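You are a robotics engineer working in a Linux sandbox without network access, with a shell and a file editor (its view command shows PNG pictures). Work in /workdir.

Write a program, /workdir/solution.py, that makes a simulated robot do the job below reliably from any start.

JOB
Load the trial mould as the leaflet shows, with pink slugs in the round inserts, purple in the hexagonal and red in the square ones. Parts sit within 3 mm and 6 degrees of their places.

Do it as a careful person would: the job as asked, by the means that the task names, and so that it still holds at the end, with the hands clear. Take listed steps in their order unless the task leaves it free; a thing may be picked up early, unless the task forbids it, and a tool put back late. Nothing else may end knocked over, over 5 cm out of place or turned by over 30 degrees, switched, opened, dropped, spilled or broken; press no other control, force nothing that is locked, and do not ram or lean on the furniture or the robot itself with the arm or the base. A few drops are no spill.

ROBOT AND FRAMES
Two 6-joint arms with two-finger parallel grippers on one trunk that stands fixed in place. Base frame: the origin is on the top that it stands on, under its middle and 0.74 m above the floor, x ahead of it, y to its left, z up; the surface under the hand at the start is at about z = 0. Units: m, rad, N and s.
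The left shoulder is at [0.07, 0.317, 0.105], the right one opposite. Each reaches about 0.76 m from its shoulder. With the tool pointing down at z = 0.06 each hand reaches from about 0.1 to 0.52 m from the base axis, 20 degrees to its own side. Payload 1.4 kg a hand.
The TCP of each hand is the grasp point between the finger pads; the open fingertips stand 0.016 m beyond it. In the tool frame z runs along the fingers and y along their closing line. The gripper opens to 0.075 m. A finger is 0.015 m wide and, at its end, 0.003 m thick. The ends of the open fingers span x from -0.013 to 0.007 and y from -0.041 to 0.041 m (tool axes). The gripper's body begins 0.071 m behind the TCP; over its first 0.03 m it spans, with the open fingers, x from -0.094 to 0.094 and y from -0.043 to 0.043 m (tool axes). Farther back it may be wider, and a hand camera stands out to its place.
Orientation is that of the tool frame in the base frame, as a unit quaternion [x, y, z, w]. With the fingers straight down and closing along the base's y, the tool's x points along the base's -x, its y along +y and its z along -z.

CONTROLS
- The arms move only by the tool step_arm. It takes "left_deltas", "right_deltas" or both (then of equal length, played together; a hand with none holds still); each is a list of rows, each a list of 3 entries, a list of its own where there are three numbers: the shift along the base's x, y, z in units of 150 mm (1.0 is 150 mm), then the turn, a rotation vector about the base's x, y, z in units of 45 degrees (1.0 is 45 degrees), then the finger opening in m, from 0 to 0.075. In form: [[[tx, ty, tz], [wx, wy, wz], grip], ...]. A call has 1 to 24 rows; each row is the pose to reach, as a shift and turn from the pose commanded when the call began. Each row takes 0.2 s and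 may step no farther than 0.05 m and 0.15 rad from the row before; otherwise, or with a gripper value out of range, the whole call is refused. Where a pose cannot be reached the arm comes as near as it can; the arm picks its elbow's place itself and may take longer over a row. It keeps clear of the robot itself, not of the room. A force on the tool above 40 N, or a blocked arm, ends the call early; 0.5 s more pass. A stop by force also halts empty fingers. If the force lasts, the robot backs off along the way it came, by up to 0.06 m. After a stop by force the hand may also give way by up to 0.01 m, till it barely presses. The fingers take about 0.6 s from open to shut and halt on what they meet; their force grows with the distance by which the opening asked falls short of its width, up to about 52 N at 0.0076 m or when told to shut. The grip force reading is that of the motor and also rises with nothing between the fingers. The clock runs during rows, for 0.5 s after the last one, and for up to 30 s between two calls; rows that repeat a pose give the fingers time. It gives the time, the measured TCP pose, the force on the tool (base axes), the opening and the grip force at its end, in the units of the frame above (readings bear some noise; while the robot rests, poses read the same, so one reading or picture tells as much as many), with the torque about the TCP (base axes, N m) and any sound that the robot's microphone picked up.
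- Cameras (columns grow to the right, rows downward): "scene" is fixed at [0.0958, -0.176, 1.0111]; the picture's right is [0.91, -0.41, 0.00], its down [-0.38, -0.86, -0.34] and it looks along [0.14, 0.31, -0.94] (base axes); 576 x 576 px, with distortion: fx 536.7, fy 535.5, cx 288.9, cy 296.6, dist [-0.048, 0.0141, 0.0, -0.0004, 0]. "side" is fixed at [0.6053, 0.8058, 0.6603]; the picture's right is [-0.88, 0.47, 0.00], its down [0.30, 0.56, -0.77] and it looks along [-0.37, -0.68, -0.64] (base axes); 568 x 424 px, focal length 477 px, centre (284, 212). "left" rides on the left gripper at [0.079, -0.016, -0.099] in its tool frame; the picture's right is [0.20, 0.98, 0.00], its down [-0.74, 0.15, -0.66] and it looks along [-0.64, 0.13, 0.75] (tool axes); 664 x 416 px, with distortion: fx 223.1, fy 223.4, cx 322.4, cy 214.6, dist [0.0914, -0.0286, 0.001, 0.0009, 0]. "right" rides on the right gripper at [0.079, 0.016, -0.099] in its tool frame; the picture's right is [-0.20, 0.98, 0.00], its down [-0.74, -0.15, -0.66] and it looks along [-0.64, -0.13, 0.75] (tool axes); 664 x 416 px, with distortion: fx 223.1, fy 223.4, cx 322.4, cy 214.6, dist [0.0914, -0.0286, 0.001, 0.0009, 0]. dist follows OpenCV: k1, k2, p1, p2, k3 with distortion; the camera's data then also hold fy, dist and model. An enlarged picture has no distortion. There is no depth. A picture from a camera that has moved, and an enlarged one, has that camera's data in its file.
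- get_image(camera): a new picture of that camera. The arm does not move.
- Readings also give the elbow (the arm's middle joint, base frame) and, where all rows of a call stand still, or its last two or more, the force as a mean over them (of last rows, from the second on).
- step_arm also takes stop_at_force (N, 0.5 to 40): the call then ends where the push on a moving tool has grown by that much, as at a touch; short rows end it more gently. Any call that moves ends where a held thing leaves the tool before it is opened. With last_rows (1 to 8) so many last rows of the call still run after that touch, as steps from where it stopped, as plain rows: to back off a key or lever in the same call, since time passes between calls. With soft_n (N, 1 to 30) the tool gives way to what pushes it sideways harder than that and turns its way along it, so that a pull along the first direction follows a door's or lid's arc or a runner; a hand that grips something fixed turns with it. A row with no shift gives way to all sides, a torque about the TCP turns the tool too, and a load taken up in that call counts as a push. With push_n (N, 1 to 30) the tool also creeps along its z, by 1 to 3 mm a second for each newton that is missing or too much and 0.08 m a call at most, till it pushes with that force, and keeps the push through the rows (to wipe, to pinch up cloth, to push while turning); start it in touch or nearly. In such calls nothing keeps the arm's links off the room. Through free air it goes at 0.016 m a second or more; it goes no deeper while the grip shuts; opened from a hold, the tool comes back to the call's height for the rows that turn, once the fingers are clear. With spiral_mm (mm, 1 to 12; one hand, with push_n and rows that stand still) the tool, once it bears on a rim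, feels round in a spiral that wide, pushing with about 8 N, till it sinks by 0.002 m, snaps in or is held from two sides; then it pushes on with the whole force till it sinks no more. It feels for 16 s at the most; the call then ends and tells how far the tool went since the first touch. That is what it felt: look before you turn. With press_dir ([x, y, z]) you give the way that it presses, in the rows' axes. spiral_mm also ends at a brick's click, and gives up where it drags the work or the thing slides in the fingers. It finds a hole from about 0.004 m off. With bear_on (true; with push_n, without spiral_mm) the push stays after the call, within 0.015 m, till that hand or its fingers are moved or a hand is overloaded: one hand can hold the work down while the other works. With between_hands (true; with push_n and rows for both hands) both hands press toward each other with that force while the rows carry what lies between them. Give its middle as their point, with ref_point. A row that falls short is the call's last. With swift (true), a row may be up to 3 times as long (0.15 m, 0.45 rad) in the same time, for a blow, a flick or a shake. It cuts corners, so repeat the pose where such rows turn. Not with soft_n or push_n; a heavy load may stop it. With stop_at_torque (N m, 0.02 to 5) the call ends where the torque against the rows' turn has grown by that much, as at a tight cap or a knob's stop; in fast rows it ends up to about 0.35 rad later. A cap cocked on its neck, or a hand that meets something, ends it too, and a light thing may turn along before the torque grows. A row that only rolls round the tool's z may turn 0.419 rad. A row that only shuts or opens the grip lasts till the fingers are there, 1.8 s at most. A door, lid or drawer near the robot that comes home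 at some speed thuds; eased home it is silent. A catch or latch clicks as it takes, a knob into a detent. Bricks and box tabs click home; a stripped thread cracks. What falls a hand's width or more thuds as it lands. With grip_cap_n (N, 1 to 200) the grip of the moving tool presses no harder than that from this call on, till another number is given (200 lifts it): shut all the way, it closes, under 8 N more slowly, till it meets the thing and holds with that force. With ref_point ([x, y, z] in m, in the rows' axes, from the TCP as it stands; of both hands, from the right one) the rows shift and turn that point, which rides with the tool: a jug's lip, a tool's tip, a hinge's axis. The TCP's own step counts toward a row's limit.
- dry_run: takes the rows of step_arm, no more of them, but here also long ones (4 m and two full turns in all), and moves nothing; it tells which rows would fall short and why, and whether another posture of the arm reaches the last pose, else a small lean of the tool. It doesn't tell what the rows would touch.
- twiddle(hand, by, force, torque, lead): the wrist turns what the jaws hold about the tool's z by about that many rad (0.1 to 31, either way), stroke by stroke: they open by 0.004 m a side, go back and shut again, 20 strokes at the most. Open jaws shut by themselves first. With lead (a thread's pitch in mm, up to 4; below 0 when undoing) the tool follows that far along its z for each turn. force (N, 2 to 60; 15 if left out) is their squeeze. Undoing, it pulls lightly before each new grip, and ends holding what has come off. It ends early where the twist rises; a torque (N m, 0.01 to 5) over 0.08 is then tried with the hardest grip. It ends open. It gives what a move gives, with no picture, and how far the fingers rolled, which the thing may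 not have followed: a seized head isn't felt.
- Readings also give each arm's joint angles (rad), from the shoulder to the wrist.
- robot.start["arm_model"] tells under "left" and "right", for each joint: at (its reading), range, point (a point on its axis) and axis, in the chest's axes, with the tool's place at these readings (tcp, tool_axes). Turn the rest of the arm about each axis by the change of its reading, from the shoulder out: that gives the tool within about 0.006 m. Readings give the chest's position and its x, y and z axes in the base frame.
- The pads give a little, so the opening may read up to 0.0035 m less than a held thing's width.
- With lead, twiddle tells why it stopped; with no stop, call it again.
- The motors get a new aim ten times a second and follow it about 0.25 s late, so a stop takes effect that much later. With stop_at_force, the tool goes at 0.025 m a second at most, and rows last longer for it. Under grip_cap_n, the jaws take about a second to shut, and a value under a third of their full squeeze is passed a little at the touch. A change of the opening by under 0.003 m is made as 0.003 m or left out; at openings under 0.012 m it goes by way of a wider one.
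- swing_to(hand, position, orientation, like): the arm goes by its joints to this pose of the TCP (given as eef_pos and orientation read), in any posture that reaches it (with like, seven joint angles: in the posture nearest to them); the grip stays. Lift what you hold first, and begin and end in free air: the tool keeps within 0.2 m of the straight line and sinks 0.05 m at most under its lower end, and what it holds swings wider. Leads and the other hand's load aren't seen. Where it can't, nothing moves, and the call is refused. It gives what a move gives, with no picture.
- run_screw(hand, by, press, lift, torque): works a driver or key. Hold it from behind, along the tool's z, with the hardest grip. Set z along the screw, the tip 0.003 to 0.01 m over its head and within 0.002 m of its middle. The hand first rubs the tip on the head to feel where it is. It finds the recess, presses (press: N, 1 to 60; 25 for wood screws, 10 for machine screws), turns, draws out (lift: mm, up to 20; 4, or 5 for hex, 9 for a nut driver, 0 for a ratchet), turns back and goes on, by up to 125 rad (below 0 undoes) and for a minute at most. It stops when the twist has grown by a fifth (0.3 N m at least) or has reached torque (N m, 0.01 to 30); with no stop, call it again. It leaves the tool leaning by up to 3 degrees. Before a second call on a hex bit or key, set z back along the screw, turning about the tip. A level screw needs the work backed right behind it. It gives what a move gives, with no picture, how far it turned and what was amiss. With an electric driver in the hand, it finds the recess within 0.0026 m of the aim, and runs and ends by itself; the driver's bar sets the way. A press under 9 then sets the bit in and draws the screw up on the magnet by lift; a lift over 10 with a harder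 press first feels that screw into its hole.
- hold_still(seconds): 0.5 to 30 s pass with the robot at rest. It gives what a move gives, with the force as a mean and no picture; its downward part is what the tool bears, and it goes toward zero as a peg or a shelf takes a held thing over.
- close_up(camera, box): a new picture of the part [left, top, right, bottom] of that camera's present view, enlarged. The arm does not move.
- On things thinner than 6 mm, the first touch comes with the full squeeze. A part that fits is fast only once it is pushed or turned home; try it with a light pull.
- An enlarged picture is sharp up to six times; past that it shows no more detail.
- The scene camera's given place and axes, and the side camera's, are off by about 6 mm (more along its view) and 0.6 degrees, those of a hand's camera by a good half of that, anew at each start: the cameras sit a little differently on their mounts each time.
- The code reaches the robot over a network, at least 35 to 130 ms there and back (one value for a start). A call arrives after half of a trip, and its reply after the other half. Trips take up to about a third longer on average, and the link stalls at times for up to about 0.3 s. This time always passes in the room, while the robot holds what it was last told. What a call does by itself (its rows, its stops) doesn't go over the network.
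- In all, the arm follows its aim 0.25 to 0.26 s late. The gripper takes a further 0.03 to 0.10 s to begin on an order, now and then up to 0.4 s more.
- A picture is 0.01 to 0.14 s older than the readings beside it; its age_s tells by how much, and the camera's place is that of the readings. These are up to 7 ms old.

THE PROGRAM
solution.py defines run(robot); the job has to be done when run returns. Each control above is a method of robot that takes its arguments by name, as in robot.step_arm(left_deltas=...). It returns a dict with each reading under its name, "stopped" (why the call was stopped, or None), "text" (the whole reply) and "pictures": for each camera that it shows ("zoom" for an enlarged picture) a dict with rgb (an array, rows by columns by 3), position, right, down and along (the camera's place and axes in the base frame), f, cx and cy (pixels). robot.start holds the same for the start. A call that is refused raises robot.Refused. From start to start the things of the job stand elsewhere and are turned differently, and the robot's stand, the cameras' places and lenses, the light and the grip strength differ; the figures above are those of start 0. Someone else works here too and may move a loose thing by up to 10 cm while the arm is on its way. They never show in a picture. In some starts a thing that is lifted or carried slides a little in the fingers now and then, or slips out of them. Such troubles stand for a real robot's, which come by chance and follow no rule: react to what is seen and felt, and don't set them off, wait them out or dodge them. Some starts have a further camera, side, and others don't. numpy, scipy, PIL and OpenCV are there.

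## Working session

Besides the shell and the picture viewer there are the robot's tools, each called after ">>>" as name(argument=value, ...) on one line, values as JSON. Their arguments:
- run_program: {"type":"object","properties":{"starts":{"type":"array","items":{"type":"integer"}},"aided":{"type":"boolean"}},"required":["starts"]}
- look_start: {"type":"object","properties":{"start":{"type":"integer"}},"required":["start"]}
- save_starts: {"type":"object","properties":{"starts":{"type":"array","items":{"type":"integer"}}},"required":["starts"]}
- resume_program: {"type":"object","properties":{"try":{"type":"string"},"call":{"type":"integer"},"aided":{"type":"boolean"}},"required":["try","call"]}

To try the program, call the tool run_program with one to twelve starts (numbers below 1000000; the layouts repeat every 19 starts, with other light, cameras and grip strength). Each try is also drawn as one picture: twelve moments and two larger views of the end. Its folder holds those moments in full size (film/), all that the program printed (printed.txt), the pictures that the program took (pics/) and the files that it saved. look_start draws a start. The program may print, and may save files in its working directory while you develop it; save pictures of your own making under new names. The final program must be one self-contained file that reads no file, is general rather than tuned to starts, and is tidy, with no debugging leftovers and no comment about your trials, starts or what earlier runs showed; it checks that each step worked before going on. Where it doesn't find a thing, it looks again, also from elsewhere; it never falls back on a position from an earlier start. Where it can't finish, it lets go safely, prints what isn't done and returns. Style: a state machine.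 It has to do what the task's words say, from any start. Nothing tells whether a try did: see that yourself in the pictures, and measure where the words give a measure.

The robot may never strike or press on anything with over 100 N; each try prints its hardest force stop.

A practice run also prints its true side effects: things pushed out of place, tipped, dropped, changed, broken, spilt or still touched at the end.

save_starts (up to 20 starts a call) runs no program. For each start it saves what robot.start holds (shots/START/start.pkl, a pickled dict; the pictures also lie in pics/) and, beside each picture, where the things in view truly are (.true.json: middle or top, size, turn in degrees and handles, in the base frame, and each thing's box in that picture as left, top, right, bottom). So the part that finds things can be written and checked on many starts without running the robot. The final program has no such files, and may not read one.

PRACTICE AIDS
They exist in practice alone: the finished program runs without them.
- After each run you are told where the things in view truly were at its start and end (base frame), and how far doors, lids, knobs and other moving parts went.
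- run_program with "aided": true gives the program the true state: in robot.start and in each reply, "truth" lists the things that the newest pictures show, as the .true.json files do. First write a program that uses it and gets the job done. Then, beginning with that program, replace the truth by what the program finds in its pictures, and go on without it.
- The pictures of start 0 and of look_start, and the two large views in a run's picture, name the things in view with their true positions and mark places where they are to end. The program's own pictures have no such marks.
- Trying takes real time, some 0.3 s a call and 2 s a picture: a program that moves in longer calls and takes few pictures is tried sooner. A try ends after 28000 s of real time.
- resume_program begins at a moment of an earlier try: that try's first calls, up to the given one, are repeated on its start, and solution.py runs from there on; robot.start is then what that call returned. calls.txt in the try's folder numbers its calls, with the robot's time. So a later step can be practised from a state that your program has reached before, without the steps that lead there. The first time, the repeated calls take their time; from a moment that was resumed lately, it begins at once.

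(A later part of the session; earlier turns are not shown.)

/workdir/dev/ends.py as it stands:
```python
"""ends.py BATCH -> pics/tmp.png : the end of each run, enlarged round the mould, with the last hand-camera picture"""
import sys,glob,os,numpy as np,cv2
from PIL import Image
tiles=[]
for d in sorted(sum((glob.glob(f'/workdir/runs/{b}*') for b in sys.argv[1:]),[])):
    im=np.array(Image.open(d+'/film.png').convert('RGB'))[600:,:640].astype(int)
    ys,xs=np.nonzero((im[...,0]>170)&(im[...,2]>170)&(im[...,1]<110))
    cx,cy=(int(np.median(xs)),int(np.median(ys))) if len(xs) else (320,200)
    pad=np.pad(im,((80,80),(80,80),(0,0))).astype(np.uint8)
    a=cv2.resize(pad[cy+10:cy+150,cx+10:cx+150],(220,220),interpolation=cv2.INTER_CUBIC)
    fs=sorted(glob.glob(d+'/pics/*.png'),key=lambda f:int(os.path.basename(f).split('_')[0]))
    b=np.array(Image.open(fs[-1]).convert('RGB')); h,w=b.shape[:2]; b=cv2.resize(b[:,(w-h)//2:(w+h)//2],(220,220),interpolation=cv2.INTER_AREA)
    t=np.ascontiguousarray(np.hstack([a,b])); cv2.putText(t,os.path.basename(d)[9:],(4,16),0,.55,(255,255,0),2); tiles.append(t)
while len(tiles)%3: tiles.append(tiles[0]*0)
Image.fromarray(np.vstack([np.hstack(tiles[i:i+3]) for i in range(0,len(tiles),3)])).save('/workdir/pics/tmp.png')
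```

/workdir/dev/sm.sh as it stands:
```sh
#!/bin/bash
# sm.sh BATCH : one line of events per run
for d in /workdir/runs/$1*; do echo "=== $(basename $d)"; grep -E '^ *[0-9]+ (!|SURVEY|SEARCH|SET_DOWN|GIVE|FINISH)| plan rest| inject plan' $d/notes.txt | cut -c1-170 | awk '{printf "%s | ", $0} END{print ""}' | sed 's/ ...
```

```bash
cd /workdir; ls; python dev/ends.py 028; bash dev/sm.sh 028 | head -80
```

```text
cases
dev
pics
runs
shots
solution.py
start0
=== 028_start412
 26 SURVEY t=37 | 609 FINISH thermometer t=1328 | 
=== 028_start413
 26 SURVEY t=52 | 147 ! PICK: the square insert has left the fingers | 165 SEARCH square insert t=541 | 224 ! PICK: the square insert is not where it was | 240 SEARCH square insert t=821 | 630 FINISH thermometer t=1536 | 
=== 028_start414
 26 SURVEY t=43 | 594 FINISH thermometer t=1299 | 
=== 028_start415
 26 SURVEY t=43 | 654 FINISH thermometer t=1372 | 
=== 028_start416
 26 SURVEY t=45 | 479 SURVEY t=1104 | 701 FINISH thermometer t=1509 | 
=== 028_start417
 26 SURVEY t=52 | 280 ! PICK: the hexagonal insert is not where it was | 297 SEARCH hexagonal insert t=836 | 724 FINISH thermometer t=1577 | 
=== 028_start418
 26 SURVEY t=53 | 630 FINISH thermometer t=1374 | 
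=== 028_start419
 26 SURVEY t=50 | 587 ! PICK: the lid is not where it was | 588 SEARCH lid t=1359 | 660 FINISH thermometer t=1461 | 
=== 028_start420
 26 SURVEY t=43 | 651 FINISH thermometer t=1466 | 
=== 028_start421
 26 SURVEY t=56 | 724 FINISH thermometer t=1535 | 
=== 028_start426
 26 SURVEY t=43 | 426 ! PICK: the purple slug is not where it was | 449 SEARCH purple slug t=1135 | 724 FINISH thermometer t=1581 | 
=== 028_start433
 26 SURVEY t=62 | 158 ! ALIGN: the hexagonal insert has left the fingers | 178 SEARCH hexagonal insert t=534 | 651 FINISH thermometer t=1438 | 
```

View /workdir/pics/tmp.png

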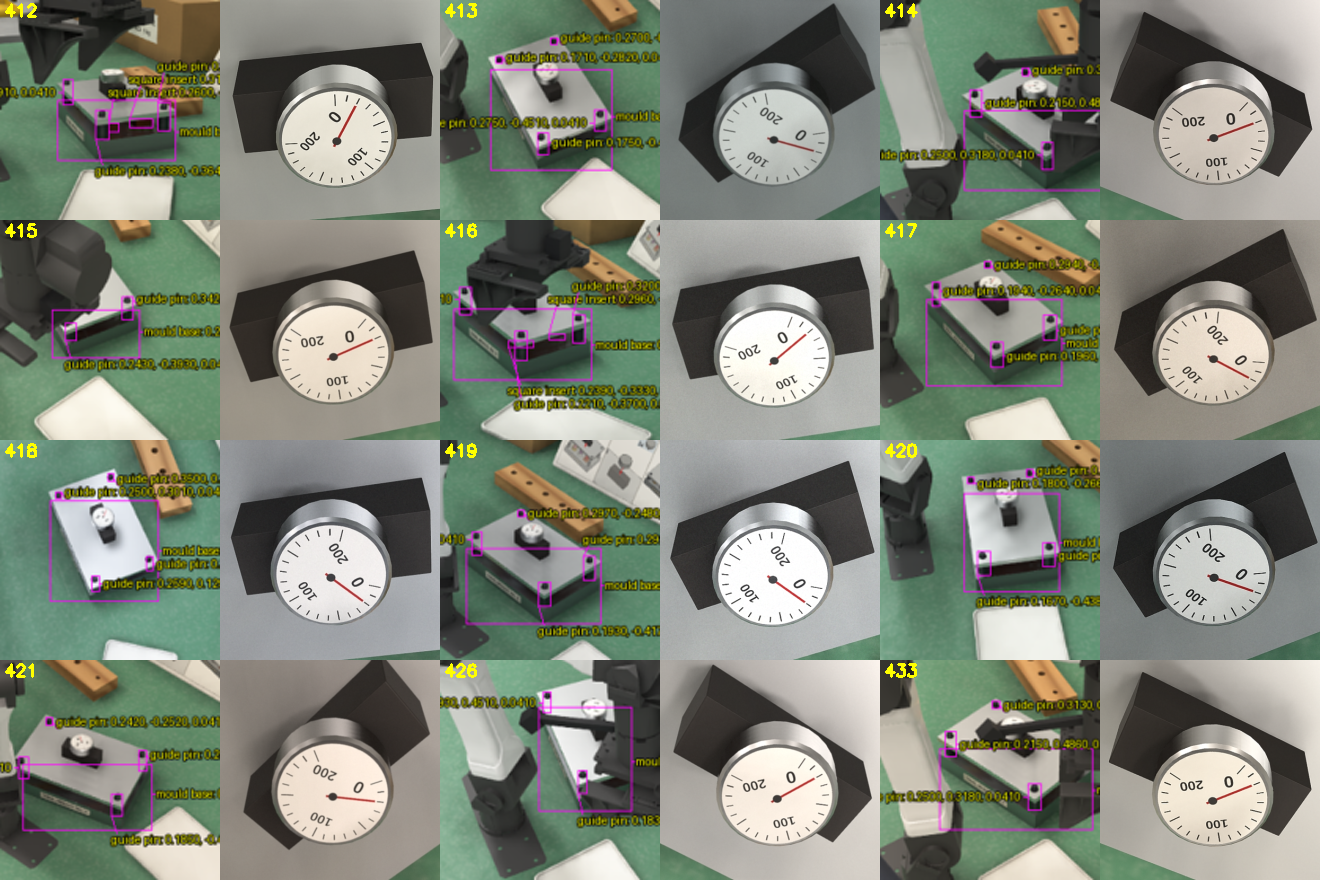

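```bash
cd /workdir; wc -l dev/src/*; cat dev/build.py; cat dev/ends.py; cat dev/shim.py
```

```text
  103 dev/src/a_geom.py
  134 dev/src/c_shapes.py
  128 dev/src/d_parts.py
  227 dev/src/e_view.py
  118 dev/src/f_kin.py
  103 dev/src/g_hand.py
  285 dev/src/h_bench.py
  164 dev/src/i_plan.py
  561 dev/src/j_loader.py
 1823 total
"""build.py [shim...] -> solution.py ; build.py core -> dev/core.py only"""
import sys,glob,re
src=''.join(open(f).read() for f in sorted(glob.glob('/workdir/dev/src/*.py'))).rstrip()+'\n'
open('/workdir/dev/core.py','w').write(src+'\n\ndef note(*a):\n    pass\n')
if sys.argv[1:]!=['core']:
    if not sys.argv[1:]: src=re.sub(r'(?m)^ *note\(.*\n','',src)
    for f in sys.argv[1:]: src+='\n\n'+open(f).read()
    open('/workdir/solution.py','w').write(src)
"""ends.py BATCH -> pics/tmp.png : the end of each run, enlarged round the mould, with the last hand-camera picture"""
import sys,glob,os,numpy as np,cv2
from PIL import Image
tiles=[]
for d in sorted(sum((glob.glob(f'/workdir/runs/{b}*') for b in sys.argv[1:]),[])):
    im=np.array(Image.open(d+'/film.png').convert('RGB'))[600:,:640].astype(int)
    ys,xs=np.nonzero((im[...,0]>170)&(im[...,2]>170)&(im[...,1]<110))
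    cx,cy=(int(np.median(xs)),int(np.median(ys))) if len(xs) else (320,200)
    pad=np.pad(im,((80,80),(80,80),(0,0))).astype(np.uint8)
    a=cv2.resize(pad[cy+10:cy+150,cx+10:cx+150],(220,220),interpolation=cv2.INTER_CUBIC)
    fs=sorted(glob.glob(d+'/pics/*.png'),key=lambda f:int(os.path.basename(f).split('_')[0]))
    b=np.array(Image.open(fs[-1]).convert('RGB')); h,w=b.shape[:2]; b=cv2.resize(b[:,(w-h)//2:(w+h)//2],(220,220),interpolation=cv2.INTER_AREA)
    t=np.ascontiguousarray(np.hstack([a,b])); cv2.putText(t,os.path.basename(d)[9:],(4,16),0,.55,(255,255,0),2); tiles.append(t)
while len(tiles)%3: tiles.append(tiles[0]*0)
Image.fromarray(np.vstack([np.hstack(tiles[i:i+3]) for i in range(0,len(tiles),3)])).save('/workdir/pics/tmp.png')
import pickle, time, traceback, builtins
_T0=time.time(); _R=[None]; _L=[]; _P=[]
def print(*a):
    s='%3d ! '%(len(_R[0].log) if _R[0] else 0)+' '.join(map(str,a)); _L.append(s); _P.append(s)
def note(tag,*a):
    n=len(_R[0].log) if _R[0] else 0
    if len(a)==4 and isinstance(a[1],Fit):
        name,f,prior,share=a
        d='' if prior is None else ' d(%.1f %.1f %.1f|%.1f %.1f)'%(*(f.where[:3,3]-prior[:3,3])/MM,np.degrees(np.arccos(np.clip(f.where[:3,2]@prior[:3,2],-1,1))),rotvec(f.where@inverse(prior))[2]/DEG)
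        _L.append('%3d  %s %s q%.2f s%.2f c%.2f at(%.0f %.0f %.1f|%.1f)%s'%(n,tag,name,f.quality,f.seen,share,*f.where[:3,3]/MM,lean_of(f.where)/DEG,d))
    else: _L.append('%3d  %s '%(n,tag)+' '.join(str(np.round(x,4)) if not isinstance(x,str) else x for x in a))
def _strip(r):
    r=dict(r)
    if 'pictures' in r: r['pictures']={c:{k:v for k,v in p.items() if k!='rgb'} for c,p in r['pictures'].items()}
    return r
class _Rec:
    def __init__(s,robot): s.robot=robot; s.start=robot.start; s.Refused=robot.Refused; s.log=[]
    def __getattr__(s,name):
        def f(**kw):
            if len(s.log)>2200 or time.time()-_T0>5400: raise RuntimeError('practice cap')
            try: r=getattr(s.robot,name)(**kw)
            except s.Refused as e: s.log.append((name,kw,str(e))); raise
            s.log.append((name,kw,_strip(r))); return r
        return f
def _wrap(name):
    f=getattr(Loader,name)
    def g(self):
        _L.append('%3d %s %s t=%.0f'%(len(_R[0].log),name.upper(),self.part.kind.name if self.part and name not in('choose','survey','review') else '',time.time()-_T0)); return f(self)
    setattr(Loader,name,g)
for _s in State:
    if _s is not State.DONE: _wrap(_s.name.lower())
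def run(robot):
    _R[0]=rec=_Rec(robot)
    try: Loader(rec).run()
    except Exception: print(traceback.format_exc())
    finally:
        pickle.dump((_strip(robot.start),rec.log),open('log.pkl','wb')); open('notes.txt','w').write('\n'.join(_L)+'\n')
        builtins.print('%d calls, %.0f s, %d remarks'%(len(rec.log),time.time()-_T0,len(_P))); builtins.print('\n'.join(_P[:4]+_P[4:][-3:])[-700:])
```

```bash
cd /workdir; cat dev/src/a_geom.py dev/src/c_shapes.py dev/src/d_parts.py
```

```text
"""Load the trial mould: inserts, slugs, guide pins, lid and thermometer, in the leaflet's order.

One arm does the job, guided by its hand camera.  Every part is a small edge model that is fitted
to the pictures.  Views of the mould calibrate the arm; each held part is then measured in the
fingers, steered over its hole, lowered by touch, let go and checked by sight.
"""
from copy import copy
from dataclasses import dataclass, field, replace
from enum import Enum, auto
from functools import cached_property

import cv2
import numpy as np
from scipy.optimize import least_squares
from scipy.spatial import ConvexHull
from scipy.spatial.transform import Rotation

MM = 0.001
DEG = np.pi / 180
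UP = np.array([0.0, 0.0, 1.0])
DOWN = np.diag([-1.0, 1.0, -1.0])


# ---------------------------------------------------------------------------- poses

def turn(vector):
    """Rotation matrices from rotation vectors."""
    vector = np.asarray(vector, float)
    return Rotation.from_rotvec(vector.reshape(-1, 3)).as_matrix().reshape(vector.shape[:-1] + (3, 3))


def about(axis, angle):
    """Rotation matrices about the x (0), y (1) or z (2) axis."""
    return turn(np.multiply.outer(angle, np.eye(3)[axis]))


def rotvec(matrix):
    return Rotation.from_matrix(matrix[..., :3, :3]).as_rotvec()


def pose(position=(0, 0, 0), rotation=np.eye(3)):
    """Homogeneous transforms; both arguments may be stacks."""
    position = np.asarray(position, float)
    result = np.zeros(np.broadcast_shapes(position.shape[:-1], rotation.shape[:-2]) + (4, 4))
    result[..., :3, :3], result[..., :3, 3], result[..., 3, 3] = rotation, position, 1
    return result


def flat_pose(x, y, z=0.0, yaw=0.0):
    return pose((x, y, z), about(2, yaw))


def inverse(transform):
    return np.linalg.inv(transform)


def apply(transform, points):
    points = np.asarray(points, float)
    if transform.ndim == 2:
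        return points @ transform[:3, :3].T + transform[:3, 3]
    return points @ np.swapaxes(transform[..., :3, :3], -1, -2) + transform[..., None, :3, 3]


def shifted(transform, shift):
    return pose(shift) @ transform


def raised(transform, height):
    return shifted(transform, np.multiply.outer(height, UP))


def nudged(transform, step, pivot):
    """The transform after a small shift and turn about a pivot, all in its own axes."""
    rotation = turn(step[..., 3:])
    return transform @ pose(step[..., :3] + pivot - rotation @ pivot, rotation)


def step_between(start, end, pivot):
    """The step with which nudged() leads from one transform to the other."""
    change = inverse(start) @ end
    return np.concatenate([change[..., :3, :3] @ pivot + change[..., :3, 3] - pivot, rotvec(change)], -1)


def yaw_of(transform):
    return np.arctan2(transform[..., 1, 0], transform[..., 0, 0])


def lean_of(transform):
    return np.arccos(np.clip(transform[2, 2], -1, 1))


def levelled(transform, z):
    return flat_pose(transform[0, 3], transform[1, 3], z, yaw_of(transform))


def unit(vector):
    return vector / np.maximum(np.linalg.norm(vector, axis=-1, keepdims=True), 1e-12)


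def length(vector):
    return np.linalg.norm(vector, axis=-1)


# ---------------------------------------------------------------------------- edge models

ROUND = 48
CONVEX, CONCAVE, SMOOTH = range(3)


def hull(points):
    """Face planes of the convex hull of some points."""
    return np.unique(ConvexHull(points).equations.round(7), axis=0)


def beyond(planes, points):
    """How far points lie outside a convex hull."""
    return (points @ planes[:, :-1].T + planes[:, -1]).max(-1)


class Loft:
    """A surface through a series of anticlockwise rings of points; a solid one runs from bottom to top."""

    def __init__(self, rings, solid=True, creased=True):
        self.rings, self.solid, self.creased = np.array(rings, float), solid, creased
        self.round = self.rings.shape[1] == ROUND
        following = np.roll(self.rings, -1, 1)
        self.normals = unit(np.cross(following[1:] - self.rings[:-1], self.rings[1:] - following[:-1]))
        self.walls = [k for k in range(len(self.rings) - 1)
                      if solid and self.rings[k + 1, 0, 2] - self.rings[k, 0, 2] > 2 * MM]

    def edges(self, spacing):
        """Rows of point, tangent, the two faces' normals, kind of edge, the length it stands for and solidity."""
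        rings, normals, rows = self.rings, self.normals, []

        def add(start, end, first, second, kind):
            count = max(1, round(length(end - start) / spacing))
            for share in (np.arange(count) + 0.5) / count:
                rows.append([*(start + share * (end - start)), *unit(end - start), *first, *second,
                             kind, length(end - start) / count, self.solid])

        for j in range(rings.shape[1]):
            for k in range(1, len(rings) - 1):
                start, end, below, above = rings[k, j - 1], rings[k, j], normals[k - 1, j - 1], normals[k, j - 1]
                bend = np.cross(below, above) @ unit(end - start)
                add(start, end, below, above, CONCAVE if bend > 0 else CONVEX if self.creased and bend < -0.45 else SMOOTH)
            for k in self.walls:
                add(rings[k, j], rings[k + 1, j], normals[k, j - 1], normals[k, j],
                    CONVEX if self.creased and not self.round else SMOOTH)
        return np.array(rows)

    def blocks(self):
        """The convex pieces that hide what lies behind them."""
        return [hull(self.rings[k:k + 2, ::3 if self.round else 1].reshape(-1, 3)) for k in self.walls]


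def lathe(sides, profile, at=(0, 0), longer=0.0, solid=True):
    """A round or polygonal loft; the profile lists (half width, z) in mm."""
    angles = (np.arange(sides) + 0.5) * 2 * np.pi / sides
    x, y = np.array([np.cos(angles), np.sin(angles)]) / (1 if sides == ROUND else np.cos(np.pi / sides))
    return Loft([np.column_stack([half * x + longer * np.sign(x) + at[0], half * y + at[1], np.full(sides, z)]) * MM
                 for half, z in profile], solid)


def bar(sides, half, low, high, chamfers=(0, 0), longer=0.0):
    """A prism or cylinder, with chamfers at its lower and upper rim."""
    lower, upper = chamfers
    profile = [(0, low), (half - lower, low), (half, low + lower), (half, high - upper), (half - upper, high), (0, high)]
    return lathe(sides, list(dict.fromkeys(profile)), longer=longer)


def hole(sides, half, chamfer, z, at=(0, 0)):
    """The chamfered mouth of a hole in a face at height z."""
    profile = [(half + chamfer + 1, z), (half + chamfer, z), (half, z - chamfer), (half, z - chamfer - 1)]
    return lathe(sides, profile, at, solid=False)


class Shape:
    """A rigid thing made of lofts.  It looks the same after a turn of 1 / symmetry about its z axis."""

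    def __init__(self, lofts, symmetry=1, spacing=2 * MM):
        self.lofts, self.symmetry = lofts, symmetry
        self.edges = np.vstack([loft.edges(spacing) for loft in lofts])
        self.blocks = [block for loft in lofts for block in loft.blocks()]
        self.points = np.vstack([loft.rings.reshape(-1, 3) for loft in lofts if loft.solid])
        self.height, self.radius = self.points[:, 2].max(), length(self.points[:, :2]).max()
        self.middle = np.array([0, 0, self.height / 2])

    @cached_property
    def probes(self):
        """A few points that are spread over the whole shape."""
        points, chosen = np.vstack([self.points, self.edges[:, :3]]), [0]
        for _ in range(40):
            chosen.append(length(points[:, None] - points[chosen]).min(1).argmax())
        return points[chosen]

    def joined(self, parts):
        """This shape together with others, given as pairs of shape and pose."""
        whole = copy(self)
        for shape, where in parts:
            edges = shape.edges.copy()
            edges[:, :12] = (edges[:, :12].reshape(-1, 3) @ where[:3, :3].T).reshape(-1, 12)
            edges[:, :3] += where[:3, 3]
            whole.edges, whole.blocks = np.vstack([whole.edges, edges]), whole.blocks + placed(shape.blocks, where)
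        return whole

    def edges_facing(self, eye):
        """Points, tangents and weights of the edges that are turned towards an eye; holes show only from above."""
        edges = self.edges
        sight = unit(eye - edges[:, :3])
        first, second = (sight * edges[:, 6:9]).sum(1) > 0, (sight * edges[:, 9:12]).sum(1) > 0
        outline = (first != second) & (edges[:, 12] != CONCAVE)
        crease = first & second & (edges[:, 12] != SMOOTH)
        sharp = (edges[:, 6:9] * edges[:, 9:12]).sum(1) < 0.3
        weight = np.where(outline, 1.0, np.where(sharp, 0.7, 0.3)) * edges[:, 13]
        keep = (outline | crease) & ((edges[:, 14] > 0) | (sight[:, 2] > 0.15))
        return edges[keep, :3], edges[keep, 3:6], weight[keep]


def first_hit(eye, sights, blocks, margin=0.0):
    """At what multiple of each line of sight it first meets one of some convex blocks, grown by a margin."""
    nearest = np.full(len(sights), np.inf)
    for planes in blocks:
        slope = planes[:, :3] @ sights.T + 1e-12
        crossing = (margin - planes[:, :3] @ eye - planes[:, 3])[:, None] / slope
        enter, leave = np.where(slope < 0, crossing, 0).max(0), np.where(slope > 0, crossing, np.inf).min(0)
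        nearest = np.where(enter < leave, np.minimum(nearest, enter), nearest)
    return nearest


def hidden(points, eye, blocks, margin):
    return first_hit(eye, points - eye, blocks, margin) < 1


def placed(blocks, transform):
    return [planes @ inverse(transform) for planes in blocks]


# ---------------------------------------------------------------------------- the kit and the gripper

# Ranges of hue (degrees), saturation and value.  Glare bleaches brass and copper.
GLARE = (20, 70), (0.09, 0.6), (0.93, 1)
COLOURS = {"green": [((100, 180), (0.15, 0.7), (0.15, 1))],
           "steel": [((0, 360), (0, 0.2), (0.3, 1))],
           "white": [((0, 360), (0, 0.18), (0.6, 1))],
           "black": [((0, 360), (0, 1), (0, 0.27))],
           "wood": [((22, 42), (0.3, 0.68), (0.3, 1))],
           "brass": [((37, 95), (0.55, 1), (0.15, 1)), GLARE],
           "copper": [((9, 44), (0.53, 1), (0.15, 1)), GLARE],
           "pink": [((-38, 8), (0.18, 0.55), (0.35, 1))],
           "purple": [((255, 315), (0.25, 1), (0.12, 1))],
           "red": [((-14, 9), (0.56, 1), (0.2, 1))]}


@dataclass(eq=False)
class Kind:
    """A kind of thing.  Lengths are in mm."""
    name: str
    shape: Shape
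    colour: str
    patch: tuple            # half length, half width and height of what shows the colour
    host: "Kind" = None     # what it is put on
    seats: list = ()        # its places on the host
    entry: float = 0        # how far it slides into or on to its seat
    width: float = 0        # its width between the fingers, along its x axis
    hold: float = 0         # height at which the pads take it
    squeeze: float = 25     # grip force in N
    give: float = 0         # the share by which that force narrows it
    sunk: float = 0         # how deep it stands in the rack; such a part cannot stand by itself
    leans: tuple = ()       # leans in degrees at which it can lie after a fall
    other_holds: tuple = ()  # further heights at which it can be taken then
    reversible: bool = False  # whether its two ends are alike

    @property
    def large(self):
        return self.shape.radius > 50 * MM

    @cached_property
    def pinched(self):
        """Its shape between the fingers."""
        if not self.give:
            return self.shape
        return Shape([Loft(loft.rings * (1 - self.give, 1, 1)) for loft in self.shape.lofts], self.shape.symmetry, 1.5 * MM)

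    @cached_property
    def twins(self):
        """The moves that leave it looking the same."""
        count = min(self.shape.symmetry, 24)
        turns = pose(rotation=about(2, np.arange(count) * 2 * np.pi / count))
        if self.reversible:
            return np.vstack([turns, turns @ pose(2 * self.shape.middle, about(0, np.pi))])
        return turns


def places(points, z):
    return [flat_pose(x * MM, y * MM, z * MM) for x, y in points]


CORNERS = [(x, y) for x in (-86, 86) for y in (-50, 50)]
POCKETS = [("round", ROUND, 16, "brass", "pink", [(-50, -28), (-50, 28)]),
           ("hexagonal", 6, 15, "steel", "purple", [(0, -28), (0, 28)]),
           ("square", 4, 14, "copper", "red", [(50, -28), (50, 28)])]

MOULD = Kind("mould", Shape([bar(4, 64, 0, 28, longer=36)] + [hole(ROUND, 5.4, 1, 28, at) for at in CORNERS]
                            + [hole(sides, half + 0.5, 1, 28, at) for _, sides, half, _, _, points in POCKETS for at in points],
                            spacing=3 * MM), "steel", (100, 64, 28))
RACK = Kind("rack", Shape([bar(4, 30, 0, 28, longer=95)], 2, 3 * MM), "wood", (125, 30, 28))
TRAY = Kind("tray", Shape([bar(4, 64, 0, 4, longer=33)], 2, 3 * MM), "white", (97, 64, 4))
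INSERTS = [Kind(f"{name} insert", Shape([bar(sides, half, 0, 28, (1.2, 0.6)), hole(ROUND, 10.2, 1.5, 28)], sides, 1.5 * MM),
                colour, (15, 15, 26 if colour == "steel" else 16), MOULD, places(points, 14),
                entry=14, width=2 * half, hold=22, leans=(90, 180), other_holds=(14, 7))
           for name, sides, half, colour, _, points in POCKETS]
SLUGS = [Kind(f"{colour} slug", Shape([bar(ROUND, 9, 0, 22, (1.2, 1.2))], ROUND, 1.5 * MM), colour, (9, 9, 15), MOULD,
              places(points, 30), entry=12, width=18, hold=18, squeeze=14, give=0.035,
              leans=(90,), other_holds=(13,), reversible=True)
         for _, _, _, _, colour, points in POCKETS]
HALF_PIN = [(0, 0), (3.55, 0), (4.95, 3.2), (4.95, 16), (8.35, 16), (8.95, 16.6)]
PIN = Kind("guide pin", Shape([lathe(ROUND, HALF_PIN + [(half, 57 - z) for half, z in HALF_PIN[::-1]])], ROUND, 1.5 * MM),
           "black", (9, 9, 42), MOULD, places(CORNERS, 12), entry=16, width=17.9, hold=30, sunk=16,
           leans=(90,), other_holds=(36,), reversible=True)
LID = Kind("lid", Shape([bar(4, 64, 0, 8, longer=36), bar(4, 11, 8, 34, longer=21), hole(ROUND, 3.5, 1, 34)]
                        + [hole(ROUND, 5.4, 0.5, 8, at) for at in CORNERS], 2, 3 * MM),
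           "steel", (100, 64, 8), MOULD, places([(0, 0)], 53), entry=16, width=64, hold=20, squeeze=50)
DIAL_PROFILE = [(0, 0), (2, 0), (3, 2.2), (3, 20), (17.95, 20), (18.95, 21), (18.95, 33), (17.95, 34), (0, 34)]
DIAL = Kind("thermometer", Shape([lathe(ROUND, DIAL_PROFILE), hole(ROUND, 17.1, 0.01, 34.5)], ROUND),
            "steel", (18, 18, 42), LID, places([(0, 0)], 14), entry=20, width=37.8, hold=29.5, sunk=20,
            leans=(50, 90, 180), other_holds=(27,))

STEPS = [INSERTS, SLUGS, [PIN], [LID], [DIAL]]
KINDS = [MOULD, LID, RACK, TRAY, DIAL, PIN, *SLUGS, *INSERTS]

# Sections of a finger in the tool frame: z, front, back, outer and inner face (mm).
FINGER = [(-55, 5.3, -92, 26.4, 1.1), (-24.3, 5.6, -41.2, 13.3, 1.7), (-10.9, 5.7, -29.5, 7.7, 0.9),
          (2.6, 5.7, -17.2, 5.3, 0), (16, 6, -5, 2.8, 0)]
PALM = hull(np.array([(x, y, z) for x in (12, -95) for y in (-70, 70) for z in (-54, -130)]) * MM)
PAD, TIP = np.array([0, 0, 10 * MM]), np.array([0, 0, 12.5 * MM])
FINGERTIPS = np.array([(x, y, 16) for x in (-5, 6) for y in (-12, 12)]) * MM


def finger(side, opening):
    rings = [[(x, side * (y + opening / MM / 2), z)
              for x, y in ((front, inner), (front, outer), (back, outer / 2), (back, inner))][::side]
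             for z, front, back, outer, inner in FINGER]
    return Loft(np.array([*rings, np.tile(np.mean(rings[-1], 0), (4, 1))]) * MM, creased=False)


def hand_blocks(opening):
    """The fingers and the palm, in the tool frame."""
    return finger(1, opening).blocks() + finger(-1, opening).blocks() + [PALM]


def hand_points(opening, camera):
    """Points all over the fingers, palm, wrist and camera, in the tool frame."""
    points = [(x, y, z) for x in np.linspace(-94, 12, 5) for y in np.linspace(-43, 43, 5) for z in (-71, -105)]
    points += [(-44 + 35 * np.cos(a), 35 * np.sin(a), z) for a in np.arange(6) * np.pi / 3 for z in (-150, -200)]
    points += [camera / MM + (x, y, z) for x in (-45, -18, 18) for y in (-20, 20) for z in (-18, 14)]
    for side in (-1, 1):
        for z in (16, 11, 6, 0, -6, -13, -20, -30, -42, -55):
            front, back, outer, inner = (np.interp(z, *np.array(FINGER)[:, [0, k]].T) for k in range(1, 5))
            points += [(x, side * (y + opening / MM / 2), z)
                       for x, y in ((front, inner), (front, outer), (back, outer / 2), (back, inner))]
        points += [(x, side * (y + opening / MM / 2), z)
                   for x, z in ((-48, -24), (-60, -31), (-76, -35), (-92, -39)) for y in (0, 10)]
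    return np.array(points) * MM
```

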